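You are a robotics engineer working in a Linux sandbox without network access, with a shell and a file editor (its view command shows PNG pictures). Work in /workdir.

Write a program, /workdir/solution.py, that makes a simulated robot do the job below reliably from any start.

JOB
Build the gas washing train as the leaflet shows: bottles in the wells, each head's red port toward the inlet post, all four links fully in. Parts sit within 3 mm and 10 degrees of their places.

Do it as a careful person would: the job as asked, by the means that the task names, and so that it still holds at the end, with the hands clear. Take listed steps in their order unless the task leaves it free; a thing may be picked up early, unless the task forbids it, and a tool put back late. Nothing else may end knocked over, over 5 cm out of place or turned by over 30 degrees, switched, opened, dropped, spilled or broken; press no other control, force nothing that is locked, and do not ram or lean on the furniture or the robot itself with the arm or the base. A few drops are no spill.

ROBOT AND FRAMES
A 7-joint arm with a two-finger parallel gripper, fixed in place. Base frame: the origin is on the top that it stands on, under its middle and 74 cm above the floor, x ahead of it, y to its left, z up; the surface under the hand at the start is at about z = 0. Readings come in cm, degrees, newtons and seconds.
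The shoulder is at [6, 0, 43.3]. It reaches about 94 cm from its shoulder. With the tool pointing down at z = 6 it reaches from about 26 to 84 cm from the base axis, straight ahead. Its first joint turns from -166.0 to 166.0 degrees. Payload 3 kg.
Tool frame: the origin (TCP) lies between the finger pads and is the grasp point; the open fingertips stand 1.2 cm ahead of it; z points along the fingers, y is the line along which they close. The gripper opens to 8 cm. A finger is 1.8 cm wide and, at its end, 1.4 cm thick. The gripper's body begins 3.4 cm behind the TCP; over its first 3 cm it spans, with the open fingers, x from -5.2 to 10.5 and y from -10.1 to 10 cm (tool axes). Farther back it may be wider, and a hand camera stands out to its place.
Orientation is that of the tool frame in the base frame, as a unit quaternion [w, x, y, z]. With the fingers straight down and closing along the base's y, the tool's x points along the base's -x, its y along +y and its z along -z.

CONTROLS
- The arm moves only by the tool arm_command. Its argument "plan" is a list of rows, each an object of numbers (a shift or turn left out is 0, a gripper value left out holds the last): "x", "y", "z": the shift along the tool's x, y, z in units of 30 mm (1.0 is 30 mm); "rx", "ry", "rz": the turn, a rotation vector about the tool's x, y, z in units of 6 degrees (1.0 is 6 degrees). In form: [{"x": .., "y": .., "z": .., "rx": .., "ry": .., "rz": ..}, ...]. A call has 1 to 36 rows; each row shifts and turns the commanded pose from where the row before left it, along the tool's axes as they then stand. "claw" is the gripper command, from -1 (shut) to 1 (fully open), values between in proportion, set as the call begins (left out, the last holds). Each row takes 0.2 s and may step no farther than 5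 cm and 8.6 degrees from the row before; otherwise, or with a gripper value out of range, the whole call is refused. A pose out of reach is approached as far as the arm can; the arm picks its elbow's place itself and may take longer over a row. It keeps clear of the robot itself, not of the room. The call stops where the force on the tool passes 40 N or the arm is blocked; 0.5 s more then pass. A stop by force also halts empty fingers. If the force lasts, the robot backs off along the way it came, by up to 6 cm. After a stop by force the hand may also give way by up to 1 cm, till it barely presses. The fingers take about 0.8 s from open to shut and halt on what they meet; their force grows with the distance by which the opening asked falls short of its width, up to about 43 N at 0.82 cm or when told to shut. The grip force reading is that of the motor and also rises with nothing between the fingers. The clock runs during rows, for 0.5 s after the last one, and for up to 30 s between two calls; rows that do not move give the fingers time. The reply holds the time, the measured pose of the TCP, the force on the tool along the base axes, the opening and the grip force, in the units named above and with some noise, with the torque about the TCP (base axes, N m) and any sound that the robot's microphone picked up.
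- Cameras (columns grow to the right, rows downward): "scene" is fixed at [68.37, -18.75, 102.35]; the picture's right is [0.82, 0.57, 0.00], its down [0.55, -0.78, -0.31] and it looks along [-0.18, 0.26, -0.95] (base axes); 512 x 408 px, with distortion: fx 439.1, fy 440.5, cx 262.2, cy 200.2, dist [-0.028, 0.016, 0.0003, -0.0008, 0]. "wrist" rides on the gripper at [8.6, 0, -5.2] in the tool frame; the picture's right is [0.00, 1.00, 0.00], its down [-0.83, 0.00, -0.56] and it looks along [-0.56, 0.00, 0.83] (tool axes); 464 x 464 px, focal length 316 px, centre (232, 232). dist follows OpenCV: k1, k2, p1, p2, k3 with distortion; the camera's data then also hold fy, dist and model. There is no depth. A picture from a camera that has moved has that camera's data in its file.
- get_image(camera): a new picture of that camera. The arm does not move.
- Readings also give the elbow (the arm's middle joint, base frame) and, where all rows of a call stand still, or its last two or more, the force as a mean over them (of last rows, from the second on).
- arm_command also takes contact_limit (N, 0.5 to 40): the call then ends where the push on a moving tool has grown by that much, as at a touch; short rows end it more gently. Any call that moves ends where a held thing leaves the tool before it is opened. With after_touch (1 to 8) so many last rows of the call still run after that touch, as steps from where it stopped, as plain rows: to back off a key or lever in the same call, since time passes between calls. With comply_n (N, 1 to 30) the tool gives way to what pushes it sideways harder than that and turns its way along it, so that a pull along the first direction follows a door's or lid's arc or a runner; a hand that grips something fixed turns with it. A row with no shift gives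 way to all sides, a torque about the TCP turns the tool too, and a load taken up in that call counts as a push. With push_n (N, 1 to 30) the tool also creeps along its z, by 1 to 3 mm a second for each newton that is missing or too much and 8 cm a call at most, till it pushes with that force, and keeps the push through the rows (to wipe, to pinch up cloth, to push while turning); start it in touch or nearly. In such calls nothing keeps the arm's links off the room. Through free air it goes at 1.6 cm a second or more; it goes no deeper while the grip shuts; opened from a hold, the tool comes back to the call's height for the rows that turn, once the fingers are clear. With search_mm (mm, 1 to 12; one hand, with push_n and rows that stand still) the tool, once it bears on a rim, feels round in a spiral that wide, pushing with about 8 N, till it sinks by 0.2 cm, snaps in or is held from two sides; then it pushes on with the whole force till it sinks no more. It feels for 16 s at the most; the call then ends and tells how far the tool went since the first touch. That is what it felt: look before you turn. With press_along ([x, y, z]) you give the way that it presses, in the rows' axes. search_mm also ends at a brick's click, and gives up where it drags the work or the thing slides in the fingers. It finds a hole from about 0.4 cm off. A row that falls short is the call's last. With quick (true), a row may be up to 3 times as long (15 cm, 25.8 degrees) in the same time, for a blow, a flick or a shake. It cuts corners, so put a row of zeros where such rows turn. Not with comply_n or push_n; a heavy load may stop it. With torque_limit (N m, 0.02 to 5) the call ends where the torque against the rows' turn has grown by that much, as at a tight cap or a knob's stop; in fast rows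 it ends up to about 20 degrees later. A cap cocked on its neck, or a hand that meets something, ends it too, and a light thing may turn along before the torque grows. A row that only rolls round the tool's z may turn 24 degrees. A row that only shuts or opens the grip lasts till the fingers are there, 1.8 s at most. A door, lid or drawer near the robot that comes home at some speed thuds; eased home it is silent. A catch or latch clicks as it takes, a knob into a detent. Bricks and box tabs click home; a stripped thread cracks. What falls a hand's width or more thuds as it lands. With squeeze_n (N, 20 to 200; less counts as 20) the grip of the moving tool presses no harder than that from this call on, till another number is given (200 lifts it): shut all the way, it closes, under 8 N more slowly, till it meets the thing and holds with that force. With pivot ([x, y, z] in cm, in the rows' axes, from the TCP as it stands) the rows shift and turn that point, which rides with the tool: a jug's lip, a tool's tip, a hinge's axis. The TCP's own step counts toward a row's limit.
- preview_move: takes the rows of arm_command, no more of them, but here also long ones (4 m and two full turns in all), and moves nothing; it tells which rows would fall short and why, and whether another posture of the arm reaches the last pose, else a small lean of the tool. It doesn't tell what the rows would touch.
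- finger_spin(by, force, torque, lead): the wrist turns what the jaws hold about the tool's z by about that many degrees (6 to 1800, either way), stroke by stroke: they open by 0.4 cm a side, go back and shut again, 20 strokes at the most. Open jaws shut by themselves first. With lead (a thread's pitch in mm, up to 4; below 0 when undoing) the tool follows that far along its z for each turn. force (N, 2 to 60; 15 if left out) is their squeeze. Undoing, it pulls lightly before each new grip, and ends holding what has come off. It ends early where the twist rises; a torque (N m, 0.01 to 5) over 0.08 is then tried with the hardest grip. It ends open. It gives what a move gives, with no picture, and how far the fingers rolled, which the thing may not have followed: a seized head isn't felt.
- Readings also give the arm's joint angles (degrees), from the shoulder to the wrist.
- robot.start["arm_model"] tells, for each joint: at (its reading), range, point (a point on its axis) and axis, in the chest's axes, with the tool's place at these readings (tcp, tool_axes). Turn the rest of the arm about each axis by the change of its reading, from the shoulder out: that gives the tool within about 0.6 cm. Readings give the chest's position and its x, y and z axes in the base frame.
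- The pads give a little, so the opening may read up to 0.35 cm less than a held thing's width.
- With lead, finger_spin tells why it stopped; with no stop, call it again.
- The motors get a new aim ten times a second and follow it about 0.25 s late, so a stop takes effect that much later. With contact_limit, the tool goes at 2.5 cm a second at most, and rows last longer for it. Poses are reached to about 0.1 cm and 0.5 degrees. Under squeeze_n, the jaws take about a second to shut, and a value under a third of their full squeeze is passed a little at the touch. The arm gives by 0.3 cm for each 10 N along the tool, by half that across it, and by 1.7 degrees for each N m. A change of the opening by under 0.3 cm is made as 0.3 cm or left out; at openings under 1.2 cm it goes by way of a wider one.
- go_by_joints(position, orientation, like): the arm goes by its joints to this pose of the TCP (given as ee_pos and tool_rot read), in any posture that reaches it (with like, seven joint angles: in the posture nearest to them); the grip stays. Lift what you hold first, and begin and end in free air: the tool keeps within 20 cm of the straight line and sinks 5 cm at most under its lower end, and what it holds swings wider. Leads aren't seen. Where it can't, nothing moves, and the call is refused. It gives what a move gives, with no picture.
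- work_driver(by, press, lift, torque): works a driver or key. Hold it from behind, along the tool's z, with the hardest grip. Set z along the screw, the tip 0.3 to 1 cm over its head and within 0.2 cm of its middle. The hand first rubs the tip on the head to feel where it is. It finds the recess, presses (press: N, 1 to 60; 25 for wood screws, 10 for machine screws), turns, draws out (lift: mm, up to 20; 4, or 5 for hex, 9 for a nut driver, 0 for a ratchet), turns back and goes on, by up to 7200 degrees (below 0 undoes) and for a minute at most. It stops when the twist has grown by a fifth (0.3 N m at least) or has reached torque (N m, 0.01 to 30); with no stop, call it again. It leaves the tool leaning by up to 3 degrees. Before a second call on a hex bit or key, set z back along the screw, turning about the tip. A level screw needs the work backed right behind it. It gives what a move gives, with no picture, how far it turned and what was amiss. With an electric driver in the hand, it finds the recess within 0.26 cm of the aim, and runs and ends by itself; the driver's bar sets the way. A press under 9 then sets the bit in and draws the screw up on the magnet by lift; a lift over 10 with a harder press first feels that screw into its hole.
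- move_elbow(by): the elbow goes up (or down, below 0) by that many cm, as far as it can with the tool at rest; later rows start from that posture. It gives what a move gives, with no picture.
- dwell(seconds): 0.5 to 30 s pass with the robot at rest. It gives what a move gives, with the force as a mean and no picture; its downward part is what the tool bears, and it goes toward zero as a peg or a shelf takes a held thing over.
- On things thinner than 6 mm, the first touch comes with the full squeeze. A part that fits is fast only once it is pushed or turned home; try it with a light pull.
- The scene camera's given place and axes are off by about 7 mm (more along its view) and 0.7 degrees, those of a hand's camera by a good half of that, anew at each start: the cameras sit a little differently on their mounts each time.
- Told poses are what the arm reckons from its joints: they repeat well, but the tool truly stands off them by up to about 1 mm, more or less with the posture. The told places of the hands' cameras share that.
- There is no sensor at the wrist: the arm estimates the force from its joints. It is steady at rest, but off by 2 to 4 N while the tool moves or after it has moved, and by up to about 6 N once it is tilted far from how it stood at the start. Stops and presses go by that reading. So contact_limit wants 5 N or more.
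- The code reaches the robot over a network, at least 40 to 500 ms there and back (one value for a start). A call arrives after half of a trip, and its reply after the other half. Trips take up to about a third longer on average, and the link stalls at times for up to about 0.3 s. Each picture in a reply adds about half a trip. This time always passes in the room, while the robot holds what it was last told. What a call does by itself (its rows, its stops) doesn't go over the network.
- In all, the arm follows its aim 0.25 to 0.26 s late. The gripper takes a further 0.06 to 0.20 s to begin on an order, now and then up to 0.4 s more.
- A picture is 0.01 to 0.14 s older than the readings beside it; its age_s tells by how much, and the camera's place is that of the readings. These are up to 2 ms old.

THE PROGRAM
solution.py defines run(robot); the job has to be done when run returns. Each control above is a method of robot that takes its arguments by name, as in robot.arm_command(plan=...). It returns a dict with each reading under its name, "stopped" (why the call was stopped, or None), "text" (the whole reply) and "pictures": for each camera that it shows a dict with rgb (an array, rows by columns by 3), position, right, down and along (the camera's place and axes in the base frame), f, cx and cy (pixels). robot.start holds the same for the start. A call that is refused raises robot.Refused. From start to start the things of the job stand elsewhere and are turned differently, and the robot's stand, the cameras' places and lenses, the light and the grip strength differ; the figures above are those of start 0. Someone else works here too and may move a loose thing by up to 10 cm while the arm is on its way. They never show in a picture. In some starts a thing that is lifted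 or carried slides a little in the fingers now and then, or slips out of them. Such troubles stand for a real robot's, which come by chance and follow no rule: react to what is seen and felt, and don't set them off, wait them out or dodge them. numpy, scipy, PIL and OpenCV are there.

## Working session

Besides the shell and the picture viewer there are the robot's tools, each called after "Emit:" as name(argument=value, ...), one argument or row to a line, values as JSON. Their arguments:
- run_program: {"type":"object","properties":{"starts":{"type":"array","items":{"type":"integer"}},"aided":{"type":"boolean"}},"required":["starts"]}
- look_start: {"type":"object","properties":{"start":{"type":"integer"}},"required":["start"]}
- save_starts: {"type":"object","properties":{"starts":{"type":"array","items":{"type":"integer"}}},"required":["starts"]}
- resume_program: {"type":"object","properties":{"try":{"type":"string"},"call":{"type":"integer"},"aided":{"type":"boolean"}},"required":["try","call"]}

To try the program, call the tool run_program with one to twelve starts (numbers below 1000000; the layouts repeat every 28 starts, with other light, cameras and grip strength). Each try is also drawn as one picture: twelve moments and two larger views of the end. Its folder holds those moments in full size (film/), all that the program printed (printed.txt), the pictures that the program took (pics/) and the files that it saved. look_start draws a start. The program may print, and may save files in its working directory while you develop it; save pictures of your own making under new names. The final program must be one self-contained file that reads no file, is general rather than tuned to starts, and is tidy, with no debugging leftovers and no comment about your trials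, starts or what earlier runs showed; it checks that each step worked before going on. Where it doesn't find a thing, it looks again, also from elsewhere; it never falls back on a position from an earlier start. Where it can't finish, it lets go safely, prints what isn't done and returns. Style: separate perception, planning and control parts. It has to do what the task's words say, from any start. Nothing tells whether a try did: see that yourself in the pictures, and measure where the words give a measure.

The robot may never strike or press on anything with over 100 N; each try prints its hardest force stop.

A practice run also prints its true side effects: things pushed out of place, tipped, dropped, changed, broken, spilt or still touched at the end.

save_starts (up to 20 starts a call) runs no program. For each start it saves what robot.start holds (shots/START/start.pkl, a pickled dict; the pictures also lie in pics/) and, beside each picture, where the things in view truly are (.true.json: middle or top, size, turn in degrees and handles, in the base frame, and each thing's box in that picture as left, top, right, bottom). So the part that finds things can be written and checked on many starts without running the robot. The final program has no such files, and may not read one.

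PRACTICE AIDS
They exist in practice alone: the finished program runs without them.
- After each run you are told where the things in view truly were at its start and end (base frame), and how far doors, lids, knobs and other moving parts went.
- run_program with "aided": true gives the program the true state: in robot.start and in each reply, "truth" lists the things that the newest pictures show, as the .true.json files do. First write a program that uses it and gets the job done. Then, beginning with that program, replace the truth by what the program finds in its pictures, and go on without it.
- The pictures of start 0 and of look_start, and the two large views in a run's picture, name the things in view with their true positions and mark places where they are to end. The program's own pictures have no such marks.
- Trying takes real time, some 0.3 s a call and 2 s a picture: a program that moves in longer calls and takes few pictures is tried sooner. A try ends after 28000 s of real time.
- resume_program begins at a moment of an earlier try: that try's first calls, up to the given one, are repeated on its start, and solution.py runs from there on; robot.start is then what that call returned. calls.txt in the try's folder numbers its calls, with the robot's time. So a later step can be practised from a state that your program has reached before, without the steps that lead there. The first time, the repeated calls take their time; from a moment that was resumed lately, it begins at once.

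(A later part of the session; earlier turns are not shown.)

```bash
cd /workdir; cat src/b3_parts.py
```

```text
# How far a fit lets a part be off: along three axes in cm, and about them in degrees.
FREE, LEVEL, SLIDING = (1, 1, 1, 20, 20, 20), (1, 1, 0, 0, 0, 20), (1, 1, 0, 0, 0, 0)
SNUG, HELD, SLIPPED = (0.3, 0.3, 0.3, 2, 2, 5), (0.02, 0.02, 0.1, 0, 0, 0), (0.05, 0.02, 0.3, 0, 5, 0)


def grip_outline(view, frame):
    """The edges of a link's blue grip that form its outline in a view."""
    eye, core = carry(inverse(frame), view.eye) - GRIP_Z * UP, GRIP_HALF - GRIP_ROUNDING
    curves = []
    for along, (a, b) in enumerate(((1, 2), (2, 0), (0, 1))):
        for side_a, side_b in itertools.product((-1, 1), repeat=2):
            if (side_a * eye[a] > core[a]) != (side_b * eye[b] > core[b]):
                points, tangents = np.zeros((5, 3)), np.tile(np.eye(3)[along], (5, 1))
                points[:, along] = np.linspace(-0.95, 0.95, 5) * core[along]
                points[:, a], points[:, b] = side_a * core[a], side_b * core[b]
                out = unit(np.cross(tangents, eye - points))
                out *= np.sign((out * points).sum(1, keepdims=True))
                curves.append((points + GRIP_ROUNDING * out + GRIP_Z * UP, tangents, out))
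    return joined(curves)


def tube_root(view, frame):
    """Where the tube enters the end of a link's grip that faces the camera."""
    end = np.sign(carry(inverse(frame), view.eye)[0]) * GRIP_HALF[0]
    spokes = circle(1.0, 24)[:, ::-1]
    points = spokes * LEG_RADIUS + (end, 0, GRIP_Z)
    sight = unit(carry(inverse(frame), view.eye) - points)
    plain = ((sight * spokes).sum(1) > 0.25) & (np.abs(sight[:, 0]) > 0.4)
    return points[plain], np.cross([1, 0, 0], spokes)[plain], spokes[plain]


def leg_lines(view, frame):
    """The middle lines of a link's legs."""
    points = np.array([(x, 0, z) for x in (-LEG_X, LEG_X) for z in np.linspace(0.4, LEG_LENGTH - 0.3, 4)])
    return points, np.tile(UP, (len(points), 1)), unit(np.cross(UP, carry(inverse(frame), view.eye) - points))


def band_line(view, frame, edge=0):
    """The middle line of a bottle's blue band, or its lower (-1) or upper (1) edge.

    These are its near side, and its far side as seen through the mouth.
    """
    points, tangents, spokes = ring(BAND_RADIUS, (0, 0, BAND_Z + edge * BAND_WIDTH / 2), 36)
    sight = unit(carry(inverse(frame), view.eye) - points)
    facing = (sight * spokes).sum(1)
    plain = (facing > 0.22) | ((facing < -0.3) & (sight[:, 2] > 0.4))
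    return points[plain], tangents[plain], np.tile(UP * (edge or 1), (plain.sum(), 1))


def end_edge(view, frame, radius, z, end, x=0.0):
    """The stretch of a cylinder's lower (end = -1) or upper (1) edge that belongs to its outline."""
    points, tangents, spokes = ring(radius, (x, 0, z), 20)
    sight = unit(carry(inverse(frame), view.eye) - points)
    outer = (sight * spokes).sum(1) * np.sign(sight[:, 2] * end) < -0.4
    return points[outer], tangents[outer], spokes[outer]


def side_outline(kind, view, frame):
    """The outline of a part's round pieces, as seen from the side."""
    if kind == "bottle":
        return joined([flanks(view, frame, BOTTLE_RADIUS, np.linspace(0.6, BAND_Z - 1.2, 7)),
                       end_edge(view, frame, BOTTLE_RADIUS, 0, -1), end_edge(view, frame, BOTTLE_RADIUS, BOTTLE_HEIGHT, 1)])
    if kind == "link":
        return joined([end_edge(view, frame, LEG_RADIUS - 0.04, 0, -1, x) for x in (-LEG_X, LEG_X)])
    return joined([flanks(view, frame, HEAD_RADIUS, np.linspace(-1.7, -0.3, 4)),
                   end_edge(view, frame, PLUG_RADIUS - 0.05, -PLUG_END, -1),
                   flanks(view, frame, TUBE_RADIUS, np.linspace(0.4 - HEAD_LENGTH, -5, 6), -PORT_OFFSET),
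                   end_edge(view, frame, TUBE_RADIUS, -HEAD_LENGTH, -1, -PORT_OFFSET)])


def port_outline(view, frame, x, red, reach, solids):
    """The red ring round a port, or the edge of a plain port."""
    if red:
        return trace_outline(view, view.red_edge, frame, ring(RED_RADIUS, (x, 0, 0), 20), reach, "fall", 0.03, solids)
    return trace_outline(view, view.light, frame, ring(PORT_RADIUS, (x, 0, 0), 14), reach, "rise", 0.04, solids)


def side_on(view, frame, least):
    """Whether a view looks across the frame's z axis, by at least that angle."""
    return least < angle_between(view.eye - frame[:3, 3], frame[:3, 2]) < 180 - least


def part_outlines(kind, view, frame, reach, solids):
    """What a view shows of a part: the outline of its coloured mark first, then its other lines."""
    scale = view.scale(Part(kind, frame).mark)
    reach, close = max(2.0, reach * scale), scale > 24

    def trace(image, curve, pattern, least, hiding=()):
        return trace_outline(view, image, frame, curve, reach, pattern, least, [*solids, *hiding])

    if kind == "link":
        grip = part_solids(kind, frame)[-1:]
        outlines = [trace(view.blue_edge, grip_outline(view, frame), "fall", 0.025)]
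        if close:
            outlines += [trace(view.blue_edge, tube_root(view, frame), "rise", 0.025),
                         trace(view.light, side_outline(kind, view, frame), "step", 0.012, part_solids(kind, frame))]
        elif side_on(view, frame, 25):
            outlines.append(trace(view.busy, leg_lines(view, frame), 2 * LEG_RADIUS * scale + 1, 0.12, grip))
    elif kind == "bottle":
        lean = np.sin(np.radians(angle_between(view.eye - carry(frame, BAND_Z * UP), frame[:3, 2])))
        if BAND_WIDTH * scale * lean > 7:
            outlines = [trace(view.blue_edge, joined([band_line(view, frame, edge) for edge in (-1, 1)]), "fall", 0.01)]
        else:
            outlines = [trace(view.blue_edge, band_line(view, frame), 0.8 * BAND_WIDTH * scale * lean, 0.012)]
        if side_on(view, frame, 15 if close else 30):
            outlines.append(trace(view.light, side_outline(kind, view, frame), "step", 0.012))
    else:
        outlines = [trace_outline(view, view.light, frame, top_rim(view, frame, (0, 0, 0)), reach, "fall", 0.04, solids)]
        if angle_between(view.eye - frame[:3, 3], frame[:3, 2]) < 78:
            outlines = [port_outline(view, frame, x, x < 0, reach, solids) for x in (-PORT_OFFSET, PORT_OFFSET)] + outlines
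        if close:
            outlines.append(trace(view.light, side_outline(kind, view, frame), "step", 0.012, part_solids(kind, frame)[:1]))
    return outlines


def fit_part(kind, views, frame, solids, freedom=FREE, reaches=(0.5, 0.25, 0.12), pivot=None):
    """Fits a part's pose to the views. Returns it with its agreement."""
    mark = Part(kind, frame).mark
    views = [v for v in views if v.covers(v.project(mark))]

    def tracer(guess, reach):
        return [o for view in views for o in part_outlines(kind, view, guess, reach, solids)]

    frame = fit_pose(frame, tracer, reaches, freedom, pose(mark) if pivot is None else pivot)
    return frame, agreement(kind, views, frame, solids)


def agreement(kind, views, frame, solids):
    """The shares of a part's mark and of its other lines that the views show where they belong."""
    close, sought = np.zeros(2), np.zeros(2)
    for view in views:
        allowed = 0.7 + 0.04 * view.scale(Part(kind, frame).mark)
        for index, outline in enumerate(part_outlines(kind, view, frame, 0.25, solids)):
            close[min(index, 1)] += (np.abs(outline.misfit(frame)) < allowed).sum()
            sought[min(index, 1)] += outline.sought
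    return close / (sought + 4)


def directions(count):
    """Unit vectors spread evenly over the sphere."""
    z = np.linspace(1, -1, count)
    around = np.arange(count) * np.pi * (3 - np.sqrt(5))
    return np.c_[np.sqrt(1 - z * z) * np.cos(around), np.sqrt(1 - z * z) * np.sin(around), z]


def unrest(kind, frames, solids):
    """How far a part would stick in the solids or float above them, for each frame."""
    points = np.concatenate([s.surface(2.2) for s in part_solids(kind, np.eye(4))])
    placed = points @ frames[:, :3, :3].transpose(0, 2, 1) + frames[:, None, :3, 3]
    upright = frames[:, 2, 2] > 0.95
    gaps = [s.distance(placed).min(1) for s in solids]
    return np.abs(np.min([np.where(upright & s.holed, np.maximum(g, 0), g) for s, g in zip(solids, gaps)], axis=0))


def leaders(frames, scores, count, apart):
    """The best frames whose z axes are that many degrees apart."""
    kept = []
    for frame in frames[np.argsort(-scores)[:200]]:
        if len(kept) < count and all(angle_between(frame[:3, 2], other[:3, 2]) > apart for other in kept):
            kept.append(frame)
    return kept


def guess_link(views, spot, solids):
    """Likely poses of a link whose grip shows as the spot."""
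    point = locate_grip(views, spot, solids) if spot.thickness > 0.28 * spot.length else None
    if point is None:
        return []
    views = [v for v in views if v.sees(point, solids)]
    spins = np.array([turn("z", yaw) @ shift(z=-GRIP_Z) for yaw in range(0, 180, 15)])
    frames = (np.array([frame_along(point, z) for z in directions(260)])[:, None] @ spins).reshape(-1, 4, 4)
    frames = frames[unrest("link", frames, [s for s in solids if s.distance(point) < 6]) < 0.7]
    if not len(frames):
        return []
    corners = np.array(list(itertools.product((-0.9, 0.9), repeat=3))) * GRIP_HALF + GRIP_Z * UP
    tube = [(x, 0, z) for x in (-LEG_X, LEG_X) for z in (0.3, 1.1, 1.9, 2.7, 3.3)]
    blue = [v.blue_mask for v in views]
    metal = [cv2.GaussianBlur(v.busy * (1 - spread(b, 1.0)), (0, 0), 0.2 * v.scale(point)) for v, b in zip(views, blue)]
    return leaders(frames, evidence(views, blue, frames, corners) + evidence(views, metal, frames, tube), 4, 35)


def guess_bottle(views, spot, solids):
    """Likely poses of a bottle, standing or lying, whose band shows as the spot."""
    guesses = []
    for level in (BOARD_TOP + BAND_Z, BOARD_TOP + BOTTLE_RADIUS + 0.8):
        point = spot.at_height(level)
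        near = [v for v in views if v.sees(point, solids)]
        if not near or not 1.2 < spot.length * np.linalg.norm(point - spot.view.eye) < 5.5:
            continue
        if level > BAND_Z:
            centres = [spot.at_height(floor + BAND_Z) for floor in (0, BOARD_TOP, WELL_FLOOR)]
            steps, axes = np.arange(-1.8, 1.81, 0.2), [np.eye(4)]
        else:
            centres = [spot.at_height(z + 0.8) - 0.8 * UP for z in BOTTLE_RADIUS + np.arange(0, 2.6, 0.5)]
            steps = np.arange(-1.2, 1.21, 0.3)
            axes = [turn("z", yaw) @ turn("y", lean) for yaw in range(0, 180, 15) for lean in (72, 90, 108)]
        places = np.array([pose(centre + (x, y, 0)) for centre in centres for x in steps for y in steps])
        frames = (places[:, None] @ np.array(axes)).reshape(-1, 4, 4)
        bands = [spread(v.blue_mask - cv2.morphologyEx(v.blue_mask, cv2.MORPH_OPEN, disc(0.45 * v.scale(point))), 1.0)
                 for v in near]
        best = frames[evidence(near, bands, frames, circle(BOTTLE_RADIUS, 14)).argmax()]
        if level > BAND_Z:
            guesses.append(best @ shift(z=-BAND_Z))
            continue
        for flip, lean in itertools.product((0, 180), (72, 90)):
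            guess = pose(best[:3, 3]) @ turn("z", heading(best[:3, 2]) + flip) @ turn("y", lean) @ shift(z=-BAND_Z)
            guesses += [guess] if guess[2, 3] > 0.3 else []
    return guesses


def disc(radius):
    return cv2.getStructuringElement(cv2.MORPH_ELLIPSE, (2 * int(np.ceil(radius)) + 1,) * 2)


@dataclass
class Spot:
    """A blue patch in a view; its length and thickness are angles in radians."""
    view: View
    ray: np.ndarray
    length: float
    thickness: float

    def at_height(self, z):
        return self.view.eye + np.multiply.outer((z - self.view.eye[2]) / min(self.ray[2], -0.05), self.ray)

    def belongs_to(self, part):
        miss = np.linalg.norm(np.cross(part.mark - self.view.eye, self.ray))
        return miss < {"link": 1.6, "bottle": 2.0, "head": 0.0}[part.kind]

    def is_print(self, leaflet):
        sheet = inverse(leaflet @ turn("x", LEAFLET_SLOPE))
        eye, ray = carry(sheet, self.view.eye), sheet[:3, :3] @ self.ray
        depth = -eye[2] / min(ray[2], -0.01)
        x, y, _ = eye + depth * ray
        known = np.linalg.norm(np.subtract(LEAFLET_PRINTS, (x, y)), axis=1).min() < 1.3
        return abs(x) < LEAFLET_WIDTH / 2 and 0 < y < LEAFLET_LENGTH and (known or self.length * depth < 2.1)


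def blue_spots(view):
    """The blue patches in a view."""
    mask = ((view.blue_mask > 0.25) & (view.hidden == 0)).astype(np.uint8)
    inside, spots = cv2.distanceTransform(mask, cv2.DIST_L2, 3), []
    count, labels, boxes, _ = cv2.connectedComponentsWithStats(mask)
    for label in range(1, count):
        if boxes[label, cv2.CC_STAT_AREA] >= 14:
            pixels = np.argwhere(labels == label)[:, ::-1]
            middle, sides, _ = cv2.minAreaRect(pixels.astype(np.float32))
            sizes = np.array([max(sides), 2 * inside[pixels[:, 1], pixels[:, 0]].max() - 1]) / view.focal[0]
            spots.append(Spot(view, view.ray(middle), *sizes))
    return spots


def locate_grip(views, spot, solids):
    """Where along a spot's ray the other views show a link's grip as well, or None."""
    points = spot.at_height(np.arange(0.5, TRAIN_TOP + 5, 0.15))
    ranges = np.linalg.norm(points - spot.view.eye, axis=1)
    fitting = (np.abs(spot.thickness * ranges - 1.6) < 0.9) & (np.min([s.distance(points) for s in solids], 0) > 0.35)
    fitting &= np.min([s.distance(points) for s in solids], 0) < 5
    points, score = points[fitting], np.zeros(fitting.sum())
    for view in views if len(points) else ():
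        if angle_between(view.eye - points[0], -spot.ray) > 7:
            blue = cv2.GaussianBlur(view.blue_mask, (0, 0), 0.45 * view.scale(points[0]))
            score += (sample(blue, view.project(points)) - 0.3) * view.sees(points, solids)
    return points[score.argmax()] if len(points) and score.max() > 0.2 else None


def best_fit(kind, views, guesses, solids):
    """The part that the views bear out best, starting from each guess, or None."""
    best, best_score = None, 0.75
    for guess in guesses:
        frame, (mark, lines) = fit_part(kind, views, guess, solids)
        score = mark + 0.5 * lines - 0.5 * max(0, unrest(kind, frame[None], solids)[0] - 0.3)
        if score > best_score:
            best, best_score = Part(kind, frame), score
    return best


def strange_spots(view, scene):
    """The blue patches in a view that neither the known parts nor the leaflet account for."""
    spots = [spot for spot in blue_spots(view) if not any(spot.belongs_to(part) for part in scene.parts)]
    return [spot for spot in spots if scene.leaflet is None or not spot.is_print(scene.leaflet)]


def find_blue_parts(views, scene):
    """The links and bottles that the views show besides the scene's parts, and the spots left unexplained."""
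    spots = sorted((s for v in views for s in strange_spots(v, scene)), key=lambda s: -s.length * s.thickness)
    solids, known = scene.screens(), list(scene.parts)
    for kind, guess in (("link", guess_link), ("bottle", guess_bottle)):
        for spot in spots:
            if not any(spot.belongs_to(part) for part in known):
                part = best_fit(kind, views, guess(views, spot, solids), solids)
                if part and all(np.linalg.norm(part.mark - other.mark) > 1.2 for other in known):
                    known.append(part)
    return known[len(scene.parts):], [s for s in spots if not any(s.belongs_to(part) for part in known)]


def find_head(views, site, solids):
    """The pose of a head that stands upright at about the site, or None."""
    views = [v for v in views if v.sees(site[:3, 3], solids)]
    if not views:
        return None
    steps = np.arange(-1.3, 1.31, 0.1)
    frames = frames_around(pose(site[:3, 3]), steps, steps, [0])
    red = frames[evidence(views, [v.red_mask for v in views], frames, circle(RED_RADIUS - 0.12, 10)).argmax()]
    yaw = heading(site[:3, 3] - red[:3, 3])
    fits = [fit_part("head", views, red @ turn("z", yaw + aside) @ shift(x=PORT_OFFSET), solids, LEVEL, (0.25, 0.12))
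            for aside in (0, -18, 18)]
    frame, (mark, lines) = max(fits, key=lambda fit: fit[1].sum())
    return frame if mark > 0.4 and lines > 0.15 else None


def find_again(part, view, solids):
    """The pose of a part that a view shows at about its known place, or None."""
    if part.kind == "head" and part.upright:
        return find_head([view], part.pose, solids)
    frame, (mark, _) = fit_part(part.kind, [view], part.pose, solids, LEVEL)
    return frame if mark > 0.3 else None


def resting_poses(part, level):
    """The part's pose made exact for each way it can rest on something level; level is the table's height."""
    frame, poses = part.pose, []
    if part.tilt < 14:
        floors = {"bottle": (0, BOARD_TOP, WELL_FLOOR), "link": (0, BOARD_TOP, TRAIN_TOP - PORT_DEPTH),
                  "head": (RACK_TOP + HEAD_HEIGHT, TRAIN_TOP)}[part.kind]
        poses = [shift(*part.mark[:2], level + z) @ turn("z", heading(frame[:3, 0])) for z in floors]
    elif abs(part.tilt - 90) < 14 and (part.kind == "bottle" or part.kind == "link" and abs(frame[2, 1]) > 0.99):
        height, back = (BOTTLE_RADIUS, BAND_Z) if part.kind == "bottle" else (GRIP_HALF[1], GRIP_Z)
        flat = turn("z", heading(frame[:3, 2])) @ turn("y", 90) @ turn("z", -90 * np.sign(frame[2, 1] or 1))
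        poses = [shift(*part.mark[:2], level + z + height) @ flat @ shift(z=-back) for z in (0, BOARD_TOP)]
    return [p for p in poses if abs(Part(part.kind, p).mark[2] - part.mark[2]) < 0.3]


def settle(part, views, scene):
    """Refits a part, knowing that it rests on something level, if the views allow for that."""
    solids = scene.screens(without=[part])
    free = agreement(part.kind, views, part.pose, solids)
    part.level = False
    for guess in resting_poses(part, scene.kit[2, 3]):
        frame, shares = fit_part(part.kind, views, guess, solids, LEVEL, (0.2, 0.12))
        if part.upright or (shares.sum() > free.sum() - 0.15 and unrest(part.kind, frame[None], solids)[0] < 0.15):
            part.pose, part.level = frame, True
    if part.kind == "bottle" and not part.upright:
        part.pose = frame_along(part.pose[:3, 3], part.pose[:3, 2])


def fit_held(kind, view, frame):
    """The pose of a part that the fingers took at the frame, or None. It may have slid or swung between the pads."""
    view = view.without_fingers()
    across = view.tool[:3, 1]
    level = unit(np.cross(across, UP))
    pivot = pose(view.tool[:3, 3], np.c_[level, across, np.cross(level, across)])
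    best, shares = fit_part(kind, [view], frame, [], HELD, pivot=pivot)
    if shares[0] > 0.66:
        return best
    best_score = shares.sum() + 0.12
    for slide, lean in itertools.product((0, 0.4, 0.8, 1.2), (0, -7, 7, -15, 15, -25, 25)):
        guess = pivot @ shift(z=-slide) @ turn("y", lean) @ inverse(pivot) @ frame
        other, agreed = fit_part(kind, [view], guess, [], SLIPPED, pivot=pivot)
        if agreed.sum() > best_score and agreed[0] > shares[0]:
            best, best_score = other, agreed.sum()
    return best if agreement(kind, [view], best, [])[0] > 0.4 else None


def locate_ring(views, point, trace):
    """Where a ring near the point really is, or None. trace(view, frame, reach) finds its outline."""
    def tracer(frame, reach):
        return [trace(view, frame, max(2.0, reach * view.scale(point))) for view in views]

    frame = fit_pose(pose(point), tracer, (0.3, 0.2, 0.1), SLIDING, pose(point))
    close = sum((np.abs(o.misfit(frame)) < 1.2).sum() for o in tracer(frame, 0.15))
    return frame[:3, 3] if close >= 8 * len(views) else None


def locate_port(views, point, red, solids):
    return locate_ring(views, point, lambda view, frame, reach: port_outline(view, frame, 0, red, reach, solids))


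def locate_well(views, point, solids):
    return locate_ring(views, point, lambda view, frame, reach: trace_outline(
        view, view.light, frame, ring(WELL_RADIUS, count=32), reach, "step", 0.025, solids))


def is_gone(part, view, solids):
    """Whether a view looks right at the place of a link's grip or a bottle's band and shows no blue."""
    if part.kind == "link":
        points = part.mark + circle(0.3, 6)
    elif part.kind == "bottle" and side_on(view, part.pose @ shift(z=BAND_Z), 22):
        points = carry(part.pose, band_line(view, part.pose)[0])
    else:
        return False
    if len(points) < 6 or not view.sees(points, solids).all():
        return False
    return sample(spread(view.blue_mask, 1.0), view.project(points)).mean() < 0.08
```

```bash
cd /workdir; cat src/c1_kin.py src/c2_world.py src/c3_path.py src/c4_grasp.py
```

```text
# ======================================================================================
# Planning: kinematics, collisions, paths, viewpoints and grasps
# ======================================================================================

FINGERS_DOWN = turn("y", 180)
CAMERA_IN_TOOL = pose((8.6, 0, -5.2), np.c_[[0, 1, 0], unit([-0.826, 0, -0.5636]), unit([-0.5636, 0, 0.826])])


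class Kinematics:
    """Forward and inverse kinematics for batches of poses, from the robot's own arm model."""

    def __init__(self, start):
        model = start["arm_model"]
        chest = pose(start["chest position"], np.array(start["chest axes"]).T)
        self.zero = np.array(model["at"], float)
        self.low, self.high = np.array(model["range"], float).T
        self.low[3] = max(self.low[3], 26.0)  # the elbow is not to pass its stretched position
        self.points = carry(chest, model["point"])
        self.axes = unit(np.array(model["axis"]) @ chest[:3, :3].T)
        self.tool = chest @ pose(model["tcp"], Rotation.from_matrix(np.array(model["tool_axes"]).T).as_matrix())
        self.shoulder = self.points[0]
        self.cross = np.array([np.cross(np.eye(3), axis) for axis in self.axes])

    def forward(self, joints):
        """Tool poses, and a point and the direction of each joint's axis."""
        angles = np.radians(np.atleast_2d(joints) - self.zero)
        count = len(angles)
        spin, place = np.tile(np.eye(3), (count, 1, 1)), np.zeros((count, 3))
        points, axes = np.empty((count, 7, 3)), np.empty((count, 7, 3))
        for i, k in enumerate(self.cross):
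            points[:, i], axes[:, i] = spin @ self.points[i] + place, spin @ self.axes[i]
            angle = angles[:, i, None, None]
            spin = spin @ (np.eye(3) + np.sin(angle) * k + (1 - np.cos(angle)) * (k @ k))
            place = points[:, i] - spin @ self.points[i]
        tools = np.tile(np.eye(4), (count, 1, 1))
        tools[:, :3, :3] = spin @ self.tool[:3, :3]
        tools[:, :3, 3] = spin @ self.tool[:3, 3] + place
        return tools, points, axes

    def follow(self, targets, joints, rounds=25, settle=0):
        """Joint angles for the targets, starting at joints, and which targets were reached.

        During the first `settle` rounds the posture also drifts to where it is least strained.
        """
        joints = np.array(joints, float)
        for step in range(rounds + 1):
            tools, points, axes = self.forward(joints)
            spin = Rotation.from_matrix(targets[:, :3, :3] @ tools[:, :3, :3].transpose(0, 2, 1)).as_rotvec()
            error = np.c_[targets[:, :3, 3] - tools[:, :3, 3], 30 * spin]
            size = np.linalg.norm(error, axis=1)
            if step == rounds or (step >= settle and size.max() < 0.02):
                break
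            lever = np.cross(axes, tools[:, None, :3, 3] - points)
            jacobian = np.concatenate([lever, 30 * axes], 2).transpose(0, 2, 1)
            drift = -0.1 * np.clip(self.strain_slope(joints), -1.5, 1.5) * (step < settle)
            error -= (jacobian @ drift[..., None])[..., 0]
            damping = (0.3 + 0.8 * size)[:, None, None] * np.eye(6)
            push = np.linalg.solve(jacobian @ jacobian.transpose(0, 2, 1) + damping, error[..., None])
            change = (jacobian.transpose(0, 2, 1) @ push)[..., 0] + drift
            change *= np.minimum(1, 0.4 / (np.abs(change).max(1, keepdims=True) + 1e-9))
            joints = np.clip(joints + np.degrees(change), self.low + 3, self.high - 3)
        return joints, size < 0.1

    def strain_terms(self, joints):
        near_limit = np.maximum(0, 1 - np.minimum(joints - self.low, self.high - joints) / 25) ** 2
        return near_limit + (joints / 100) ** 2 * [0, 0, 1.0, 0, 0.3, 0, 0]

    def strain_slope(self, joints):
        return (self.strain_terms(joints + 0.5) - self.strain_terms(joints - 0.5)) * 57.3

    def strain(self, joints):
        return self.strain_terms(joints).sum(-1)

    def seeds(self, targets, swivel, twist, lap):
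        """First guesses for the targets, with the elbow swivelled and the forearm twisted so far."""
        bearing = np.degrees(np.arctan2(*(targets[:, :2, 3] - self.shoulder[:2]).T[::-1]))
        joints = np.tile([0.0, 25.0, swivel, 120.0, twist, 30.0, 0.0], (len(targets), 1))
        joints[:, 0] = bearing - 0.7 * swivel
        tools = self.forward(joints)[0]
        across = np.einsum("nij,ni->nj", tools[:, :3, :2], targets[:, :3, 0])
        sense = np.sign(self.axes[6] @ self.tool[:3, 2])
        middle = (self.low[6] + self.high[6]) / 2 + lap
        roll = (sense * np.degrees(np.arctan2(across[:, 1], across[:, 0])) - middle + 180) % 360 - 180 + middle
        joints[:, 6] = roll
        return np.clip(joints, self.low + 5, self.high - 5)

    def postures(self, targets, thorough=True):
        """For each target a list of postures that reach it, the least strained first."""
        targets = np.asarray(targets)
        result = [[] for _ in targets]
        usual = [(0, 0), (0, 75), (0, -75)]
        unusual = [(side * swivel, twist) for side in (-1, 1) for swivel in (35, 75) for twist in (-130, -60, 60, 130)]
        for bends in (usual, unusual) if thorough else (usual,):
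            wanted = [i for i, found in enumerate(result) if not found]
            if not wanted:
                break
            seeds = [self.seeds(targets[wanted], *bend, lap) for bend in bends for lap in (-45, 45)]
            joints, reached = self.follow(np.tile(targets[wanted], (len(seeds), 1, 1)), np.concatenate(seeds), 50, 26)
            joints, reached = joints.reshape(len(seeds), -1, 7), reached.reshape(len(seeds), -1)
            for column, i in enumerate(wanted):
                for q in sorted(joints[reached[:, column], column], key=self.strain):
                    if all(np.abs(q - other).max() > 25 for other in result[i]):
                        result[i].append(q)
        return result

    def arm_balls(self, joints):
        """Centres and radii of balls that cover the elbow, the forearm and the wrist."""
        _, points, axes = self.forward(joints)
        elbow, wrist, across = points[:, 3], points[:, 5], axes[:, 5]
        behind = wrist - 10 * axes[:, 4]
        centres = [elbow, 0.65 * elbow + 0.35 * behind, 0.3 * elbow + 0.7 * behind, behind,
                   wrist + 4 * across, wrist - 4 * across, behind + 5 * across, behind - 5 * across]
        return np.stack(centres, 1), np.array([11.0, 10.0, 8.5, 7.0, 7.0, 7.0, 6.5, 6.5])


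def hand_balls(opening):
    """Clusters (centres, radius) of balls in the tool frame that cover the hand with a small margin."""
    here, clusters = np.eye(4), []
    for side in (-1, 1):
        inner = side * opening / 2
        pad = box(here, span(0, 0.9), (inner, inner + side * 1.4), (-0.6, 1.2))
        knuckle = box(here, span(0, 1.0), (inner + side * 0.9, inner + side * 2.0), (-1.5, -0.9))
        root = box(here, span(0, 1.05), (inner + side * 0.9, inner + side * 2.6), (-3.4, -2.0))
        clusters += [(pad.surface(0.6), 0.05), (np.r_[knuckle.surface(1.1), root.surface(1.1)], 0.15)]
    for y in (-6.35, 0, 6.35):
        clusters += [(box(here, span(0, 1.3), span(y, 3.15), (-5.5, -4.1)).surface(1.3), 0.95),
                     (box(here, span(0, 1.5), span(y, 2.75), (-9.5, -7.3)).surface(1.9), 1.5)]
    camera = shift(9.35, 0, -6.45) @ turn("y", -34)
    return clusters + [(box(camera, span(0, 1.3), span(0, 1.3), span(0, 1.15)).surface(1.3), 0.25),
                       (np.linspace((3.5, 0, -8.8), (7.5, 0, -7.2), 4), 0.9),
                       (box(here, (-5.25, -3.0), span(0, 1.5), (-8.0, -4.3)).surface(1.3), 0.25),
                       (box(here, span(0, 1.8), span(0, 8.0), (-12.6, -12.5)).surface(2.0), 2.2),
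                       (np.linspace((0, 0, -14), (0, 0, -26), 5), 5.2)]


def load_balls(kind, in_hand):
    """A cluster of balls in the tool frame that covers a part held at the pose in_hand."""
    return [(np.concatenate([solid.surface(0.9) for solid in part_solids(kind, in_hand)]), 0.1)]


def tool_clearance(solids, tools, clusters, enough=3.0):
    """For each tool pose the least distance of the balls from the solids, capped at `enough`."""
    tools = np.asarray(tools).reshape(-1, 4, 4)
    spins, places = tools[:, :3, :3].transpose(0, 2, 1), tools[:, None, :3, 3]
    middles = np.array([centres.mean(0) for centres, _ in clusters])
    reaches = np.array([np.linalg.norm(centres - centres.mean(0), axis=1).max() + r for centres, r in clusters])
    middles, result = middles @ spins + places, np.full(len(tools), float(enough))
    for solid in solids:
        bounds = solid.distance(middles) - reaches
        for index in np.flatnonzero((bounds < result[:, None]).any(0)):
            near = np.flatnonzero((bounds[:, index] < result) & (result > -0.3))
            centres, radius = clusters[index]
            result[near] = np.minimum(result[near], solid.distance(centres @ spins[near] + places[near]).min(1) - radius)
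    return result


def lifted(tools, height):
    return shift(z=height) @ tools


def over_loose_parts(solids):
    """The solids, and a layer as high as a standing bottle: one may have been put anywhere."""
    return solids + [box(np.eye(4), (-200, 200), (-200, 200), (-10, BOARD_TOP + BOTTLE_HEIGHT - 0.6))]


class Router:
    """Finds clear postures and paths for the hand, with whatever it holds."""

    def __init__(self, kinematics):
        self.kinematics = kinematics

    def arm_clearance(self, solids, joints):
        centres, radii = self.kinematics.arm_balls(joints)
        return np.min([(solid.distance(centres) - radii).min(1) for solid in solids], axis=0)

    def swing_is_clear(self, solids, first, last, balls):
        """Whether the way keeps a margin; it may be narrower near ends that are themselves in a tight spot."""
        share = np.linspace(0, 1, int(np.abs(last - first).max() / 1.5) + 3)
        joints, travel = first + share[:, None] * (last - first), np.abs(last - first).max() * share

        def keeps(room, margin, slack, gain):
            ramp = np.minimum(room[0] + gain * travel, room[-1] + gain * travel[::-1]) - slack
            return bool((room >= np.minimum(margin, ramp)).all())

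        return (keeps(self.arm_clearance(solids, joints), 0.6, 0.8, 0.03)
                and keeps(tool_clearance(solids, self.kinematics.forward(joints)[0], balls), 1.6, 0.15, 0.06))

    def raised(self, joints, height):
        """A posture with the tool turned as before, but at least that high and in easy reach."""
        tool = self.kinematics.forward(joints)[0][0]
        outward = unit((tool[:3, 3] - self.kinematics.shoulder) * [1, 1, 0])
        for pull in (0, 4, -6, 10, -14):
            target = moved(tool, UP * max(height - tool[2, 3], 3) - pull * outward)
            result, reached = self.kinematics.follow(target[None], joints[None], 40)
            if reached[0]:
                return result[0]
        return joints

    def detours(self, first, last):
        yield [last]
        for height in (20, 28, 38, 48):
            start, end = self.raised(first, height), self.raised(last, height)
            yield from ([start, last], [end, last], [start, end, last])
        for bearing in (first[0], last[0], (first[0] + last[0]) / 2):
            hub = np.array([bearing, -10, 0, 115, 0, 65, (first[6] + last[6]) / 2])
            yield from ([hub, last], [self.raised(first, 32), hub, self.raised(last, 32), last])

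    def routes(self, solids, first, last, balls):
        """Lists of postures to swing through on a clear way from first to last, the simplest first."""
        solids = over_loose_parts(solids)
        for stops in self.detours(first, last):
            if all(self.swing_is_clear(solids, a, b, balls) for a, b in zip([first] + stops, stops)):
                yield stops

    def viewpoints(self, solids, joints, balls, sights, facings):
        """Postures for those of the sights (eye, target, cost) that are clear and in reach, the best first."""
        tools = np.array([camera_tool(eye, target, facing) for eye, target, _ in sights for facing in facings])
        costs = np.repeat([cost for _, _, cost in sights], len(facings)) + (1 + tools[:, 2, 2])
        clear = np.flatnonzero(tool_clearance(over_loose_parts(solids), tools, balls) > 1.7)
        clear = clear[np.argsort(costs[clear])]
        for first in range(0, len(clear), 36):
            batch = clear[first:first + 36]
            options = [(costs[index] + self.kinematics.strain(q) + np.abs(q - joints).max() / 150, q)
                       for index, postures in zip(batch, self.kinematics.postures(tools[batch], thorough=False))
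                       for q in postures]
            options.sort(key=lambda option: option[0])
            yield from (q for _, q in options if self.arm_clearance(solids, q)[0] > 0.6)


def camera_tool(eye, target, facing):
    """The tool pose that puts the hand's camera at eye, aimed at target, the fingers toward `facing`."""
    along = unit(np.subtract(target, eye))
    right = unit(np.cross(turn("z", facing)[:3, 0] + 0.3 * UP, along))
    return pose(eye, np.c_[right, np.cross(along, right), along]) @ inverse(CAMERA_IN_TOOL)


STRAIGHT = {"bottle": 4.5, "head": 8.0, "link": 3.0}  # how far a part is lifted or lowered plumb


@dataclass(eq=False)
class Grasp:
    """A way to hold a part: the tool's pose in the part's frame, and the width between the pads.

    A grasp that advances lets the part be seated if it stands, or stood up if it lies.
    """
    hold: np.ndarray
    width: float
    cost: float
    advances: bool

    @property
    def opening(self):
        return self.width + 1.1


def pad_reach(lean):
    """How far the pads reach beyond the TCP, along a direction that far off the tool's z axis."""
    return 1.2 * abs(np.cos(np.radians(lean))) + 0.9 * abs(np.sin(np.radians(lean)))


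def bottle_grasps(upright):
    if upright:
        return [Grasp(shift(z=z) @ turn("y", lean) @ FINGERS_DOWN, 2 * BOTTLE_RADIUS, cost + abs(lean) / 15, True)
                for z, cost in ((7.2, 0), (7.9, 0.4)) for lean in (0, -15, 15, -30, 30)]
    ways = [(z, lean) for z in (6.6, 7.4) for lean in (38, 42, 46, 50, 58, 64)]
    ways += [(z, lean) for z in (4.3, 2.9, 5.7, 1.5, 7.1) for lean in (75, 90, 105, 120)]
    return [Grasp(shift(z=z) @ turn("y", lean) @ shift(z=0.3) @ turn("z", flip) @ FINGERS_DOWN, 2 * BOTTLE_RADIUS,
                  abs(z - 4.3) / 5, lean < 70) for z, lean in ways for flip in (0, 180)]


def head_grasps(upright):
    return [Grasp(shift(z=pad_reach(lean) + 0.3 - HEAD_HEIGHT) @ turn("z", yaw) @ turn("y", lean) @ FINGERS_DOWN,
                  2 * HEAD_RADIUS, abs(lean) / 12, True) for yaw in range(0, 360, 20) for lean in (0, -12, 12, -24, 24)]


def link_grasps(upright):
    """By the grip's flat faces, across both legs, or by the grip's top and underside."""
    span_of_legs = 2 * (LEG_X + LEG_RADIUS)
    if upright:
        faces = [Grasp(shift(z=GRIP_Z) @ turn("y", lean) @ shift(z=rise) @ FINGERS_DOWN, 2 * GRIP_HALF[1],
                       abs(lean) / 15 + rise, True) for lean in (0, -15, 15, -30, 30) for rise in (0, 1.1)]
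        return faces + [Grasp(shift(z=3.0) @ turn("z", 90) @ turn("y", lean) @ FINGERS_DOWN, span_of_legs,
                              1 + abs(lean) / 15, False) for lean in (0, -20, 20)]
    grasps = []
    for lean, (depth, cost), flip in itertools.product((38, 42, 46, 50, 58, 62, 66, 78, 90, 105, 120),
                                                       ((0.5, 0), (0.35, 0.8), (0.2, 3)), (-90, 90)):
        hold = shift(0, depth - pad_reach(90 - lean), 2.4) @ turn("x", lean) @ turn("z", flip) @ FINGERS_DOWN
        grasps.append(Grasp(hold, span_of_legs, cost, lean < 70 and depth > 0.3))
    for lean, (depth, cost), flip in itertools.product((0, -20, 20, -35, 35), ((0.45, 0), (0.15, 0.5)), (0, 180)):
        hold = shift(0, depth - pad_reach(lean), GRIP_Z) @ turn("x", 90) @ turn("y", lean) @ turn("z", flip)
        grasps.append(Grasp(hold @ FINGERS_DOWN, 2 * GRIP_HALF[2], cost + abs(lean) / 40, False))
    return grasps


def grasps_for(part):
    return {"bottle": bottle_grasps, "head": head_grasps, "link": link_grasps}[part.kind](part.upright)


def alike(kind, frame):
    """The poses in which a part looks the same as in this one."""
    step = {"bottle": 15, "link": 180, "head": 360}[kind]
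    return [frame @ turn("z", yaw) for yaw in range(0, 360, step)]


@dataclass
class Visit:
    """The hand's way to a part at `frame`: from the posture `joints` to just above it, then straight down."""
    frame: np.ndarray
    joints: np.ndarray
    cost: float


@dataclass
class Move:
    part: Part
    grasp: Grasp
    pick: Visit
    place: Visit
    seats: bool


class Planner:
    """Decides which part goes where next, and how it is held."""

    def __init__(self, router, scene):
        self.router, self.kinematics, self.scene = router, router.kinematics, scene

    def crowding(self, kind, grasp, frames, solids):
        """What it costs to bring the open hand straight down to a part at each frame; inf where it can't."""
        tools, balls = frames @ grasp.hold, hand_balls(grasp.opening)
        floors, others = [s for s in solids if s.floor], [s for s in solids if not s.floor]
        room = np.where((tools[:, 2, 2] < -0.35) & (np.abs(tools[:, 2, 1]) < 0.55), 1.2, 0.0)
        for rise in (0, 0.8, 1.8, 3, 4.5, 6.5, 9):
            live = np.flatnonzero(room > 0.12)
            if not rise and len(live):
                live = live[tool_clearance(floors, tools[live], balls, 0.1) > 0.04]
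                room[np.setdiff1d(np.arange(len(room)), live)] = 0
            if len(live):
                room[live] = np.minimum(room[live], tool_clearance(others, lifted(tools[live], rise), balls, 1.2))
        lean = 1.5 * (1 + tools[:, 2, 2]) + 4 * np.abs(tools[:, 2, 1])
        return np.where(room > 0.12, 2 * (1.2 - room) ** 2 + lean, np.inf)

    def way_out(self, kind, tool, postures, balls, solids):
        """For the postures that can leave a tool pose upward: the posture at the top, and the strain on the way."""
        low, outward = lifted(tool, STRAIGHT[kind]), unit((tool[:3, 3] - self.kinematics.shoulder) * [1, 1, 0])
        for drift in (0, 8) if np.linalg.norm(tool[:2, 3]) < 50 else (0, -7):
            column = np.array([moved(tool, rise * UP + drift * outward) for rise in np.arange(STRAIGHT[kind] + 2, 20)])
            clear = tool_clearance(over_loose_parts(solids), column, balls) > 1.3
            top = column[clear.argmax()]
            stations = [low, (low + top) / 2, top]
            if not clear.any() or (drift and tool_clearance(solids, stations, balls).min() < 0.6):
                continue
            path = [np.array(postures)]
            good = self.router.arm_clearance(solids, path[0]) > 0
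            for station in stations:
                joints, reached = self.kinematics.follow(np.tile(station, (len(good), 1, 1)), path[-1])
                good &= reached & (np.abs(joints - path[-1]).max(1) < 25)
                path.append(joints)
            if good.any():
                return list(zip(path[-1][good], self.kinematics.strain(np.array(path)).max(0)[good] + abs(drift) / 20))
        return []

    def visits(self, kind, grasp, frames, costs, solids, joints):
        """The visits that the arm can make to the frames, the best first among each dozen."""
        order = [i for i in np.argsort(costs) if np.isfinite(costs[i])]
        balls = hand_balls(grasp.opening) + load_balls(kind, inverse(grasp.hold))
        for first in range(0, min(len(order), 48), 12):
            chosen = order[first:first + 12]
            tools = frames[chosen] @ grasp.hold
            found = [Visit(frames[index], top, costs[index] + strain + np.abs(top - joints).max() / 300)
                     for index, tool, postures in zip(chosen, tools, self.kinematics.postures(tools)) if postures
                     for top, strain in self.way_out(kind, tool, postures, balls, solids)]
            yield from sorted(found, key=lambda visit: visit.cost)

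    def picks(self, part, grasps, solids):
        """For the grasps that have room: least cost, grasp, frames and their costs; the cheapest first."""
        frames, options = np.array(alike(part.kind, part.pose)), []
        for grasp in grasps:
            costs = self.crowding(part.kind, grasp, frames, solids)
            if np.isfinite(costs).any():
                options.append((grasp.cost + costs.min(), grasp, frames, costs))
        return sorted(options, key=lambda option: option[0])

    def can_pick(self, part, grasps, solids, limit):
        """Whether one of the grasps picks the part up at less than that cost."""
        for bound, grasp, frames, costs in self.picks(part, grasps, solids)[:8]:
            visit = next(self.visits(part.kind, grasp, frames, costs, solids, self.kinematics.zero), None)
            if visit is not None and grasp.cost + visit.cost < limit:
                return True
        return False

    def transfer(self, part, grasps, goals, goal_costs, joints, seats=False, accept=lambda goal: True):
        """The cheapest move of a part to one of the goals, or None."""
        solids, best, best_cost, tried = self.scene.solids(without=[part]), None, np.inf, 0
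        for bound, grasp, frames, costs in self.picks(part, grasps, solids):
            if bound + 1 > best_cost or (best and tried > 7):
                break
            pick = next(self.visits(part.kind, grasp, frames, costs, solids, joints), None)
            if pick is None:
                continue
            tried += 1
            costs = goal_costs + self.crowding(part.kind, grasp, goals, solids)
            places = self.visits(part.kind, grasp, goals, costs, solids, pick.joints)
            place = next((visit for visit in itertools.islice(places, 30) if accept(visit.frame)), None)
            if place is not None and grasp.cost + pick.cost + place.cost < best_cost:
                best, best_cost = Move(part, grasp, pick, place, seats), grasp.cost + pick.cost + place.cost
        return best

    def seating(self, part, joints):
        """The move of a part into the train, or None."""
        if part.kind == "link" and not part.upright:
            return None
        loose, body = self.scene.loose_solids(without=[part]), load_balls(part.kind, np.eye(4))
        seats = [index for index in self.scene.open_seats(part.kind) if tool_clearance(
            loose, [lifted(self.scene.seat(part.kind, index), rise) for rise in (0, 2, 4)], body).min() > 0.2]
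        if not seats:
            return None
        seats = seats if part.kind == "bottle" else seats[-1:]
        goals = np.array([goal for index in seats for goal in alike(part.kind, self.scene.seat(part.kind, index))])
        grasps = [grasp for grasp in grasps_for(part) if grasp.advances]
        return self.transfer(part, grasps, goals, np.zeros(len(goals)), joints, seats=True)

    def spare_places(self, part, upright):
        """Poses on the board or in the rack where a part may wait, and their costs."""
        if part.kind == "head":
            others = [head.mark for head in self.scene.of_kind("head") if head is not part]
            frames = [site @ turn("z", yaw) for site in self.scene.head_sites()[:4] for yaw in range(0, 360, 30)
                      if all(np.linalg.norm(site[:3, 3] - other) > 2 for other in others)]
            return np.array(frames), np.zeros(len(frames))
        if upright:
            rest = np.eye(4)
        elif part.kind == "bottle":
            rest = shift(z=BOTTLE_RADIUS) @ turn("y", -90) @ shift(z=-BOTTLE_HEIGHT / 2)
        else:
            side = 1 if part.pose[2, 1] > 0 else -1
            rest = shift(z=GRIP_HALF[1]) @ turn("x", 90 * side) @ shift(z=-2.3)
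        xs, ys = (-28.5, -25, -21.5, -18, -12, -6, 0, 6, 12, 17), (-15.7, -11, -7.5, -3, 2, 7, 9.5)
        frames = frames_around(self.scene.kit @ shift(z=BOARD_TOP), xs, ys, range(0, 360, 30)) @ rest
        body = load_balls(part.kind, np.eye(4))
        outline = carry(inverse(self.scene.kit), body[0][0] @ frames[:, :3, :3].transpose(0, 2, 1) + frames[:, None, :3, 3])
        on_board = (np.abs(outline[..., :2] - BOARD_MIDDLE) < np.subtract(BOARD_HALF, 0.6)).all((1, 2))
        room = tool_clearance([s for s in self.scene.fixtures() if not s.floor], frames, body, 4.0)
        apart = tool_clearance(self.scene.loose_solids(without=[part]), frames, body, 8.0)
        costs = (4 - room) / 4 + (8 - apart) / 4 + np.linalg.norm(frames[:, :3, 3] - part.mark, axis=1) / 60
        free = on_board & (room > 1.2) & (apart > 3)
        return frames[free], costs[free]

    def later_solids(self, part):
        """What will be in the way when it is a part's turn."""
        if part.kind != "link":
            return self.scene.solids(without=[part])
        others = self.scene.of_kind("bottle") + self.scene.of_kind("head") + [part]
        return self.scene.solids(without=others) + self.scene.finished_train()

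    def parking(self, part, upright, joints):
        """The move of a part to a spare place from which it can go on, or None."""
        goals, costs = self.spare_places(part, upright)
        solids = self.later_solids(part) if upright else self.scene.solids(without=[part])
        verdicts = {}

        def accept(goal):
            if goal.tobytes() not in verdicts:
                waiting = Part(part.kind, goal if upright or part.kind == "link" else frame_along(goal[:3, 3], goal[:3, 2]))
                onward = [g for g in grasps_for(waiting) if g.advances and g.cost < 0.7]
                verdicts[goal.tobytes()] = self.can_pick(waiting, onward, solids, 3.0)
            return verdicts[goal.tobytes()]

        grasps = [g for g in grasps_for(part) if g.advances or upright == part.upright]
        return self.transfer(part, grasps, goals, costs, joints, accept=accept) if len(goals) else None

    def refuge(self, part, grasp, joints):
        """The visit to a place where a part that is held can be put for now, or None."""
        solids = self.scene.solids(without=[part])
        for upright in (True, False):
            goals, costs = self.spare_places(part, upright)
            if len(goals):
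                costs = costs + self.crowding(part.kind, grasp, goals, solids)
                visit = next(self.visits(part.kind, grasp, goals, costs, solids, joints), None)
                if visit is not None:
                    return visit
        return None

    def escape(self, tool, joints, balls, held):
        """Tool poses that lead up from a pose until the hand is above all loose parts."""
        solids, path = over_loose_parts(self.scene.solids(without=[held])), []
        outward = unit((tool[:3, 3] - self.kinematics.shoulder) * [1, 1, 0])
        while tool_clearance(solids, tool, balls)[0] < 1.3 and len(path) < 8:
            steps = np.array([moved(tool, 2.5 * UP + drift * outward) for drift in (0, 2, -2)])
            postures, reached = self.kinematics.follow(steps, np.tile(joints, (3, 1)))
            if not reached.any():
                break
            tool, joints = steps[reached.argmax()], postures[reached.argmax()]
            path.append(tool)
        return path

    def would_be_shut_in(self, link):
        """Whether a link has to be moved before the train is in the way."""
        grasps = [g for g in grasps_for(link) if g.advances or not link.upright]
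        return not self.can_pick(link, grasps, self.later_solids(link), 3.5)

    def options(self, joints):
        """The moves to try, the most useful first; None for each that isn't possible."""
        stage = next(kind for kind in STAGES if self.scene.open_seats(kind))

        def waiting(kind):
            parts = [part for part in self.scene.of_kind(kind, seated=False) if part.moves < 7]
            return sorted(parts, key=lambda p: (p.upright == (kind == "bottle"), p.moves,
                                                abs(carry(inverse(self.scene.kit), p.mark)[1])))

        def preparations(parts):
            for upright in (True, False):
                yield from (self.parking(part, upright, joints) for part in parts if upright or not part.upright)

        if stage != "link":
            yield from preparations([link for link in waiting("link") if self.would_be_shut_in(link)])
        for part in waiting(stage):
            yield self.seating(part, joints)
            if stage == "bottle" and not part.upright:
                yield from preparations([part])
        if stage != "head":
            yield from preparations(waiting(stage))

    def next_move(self, joints):
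        return next((move for move in self.options(joints) if move is not None), None)
```

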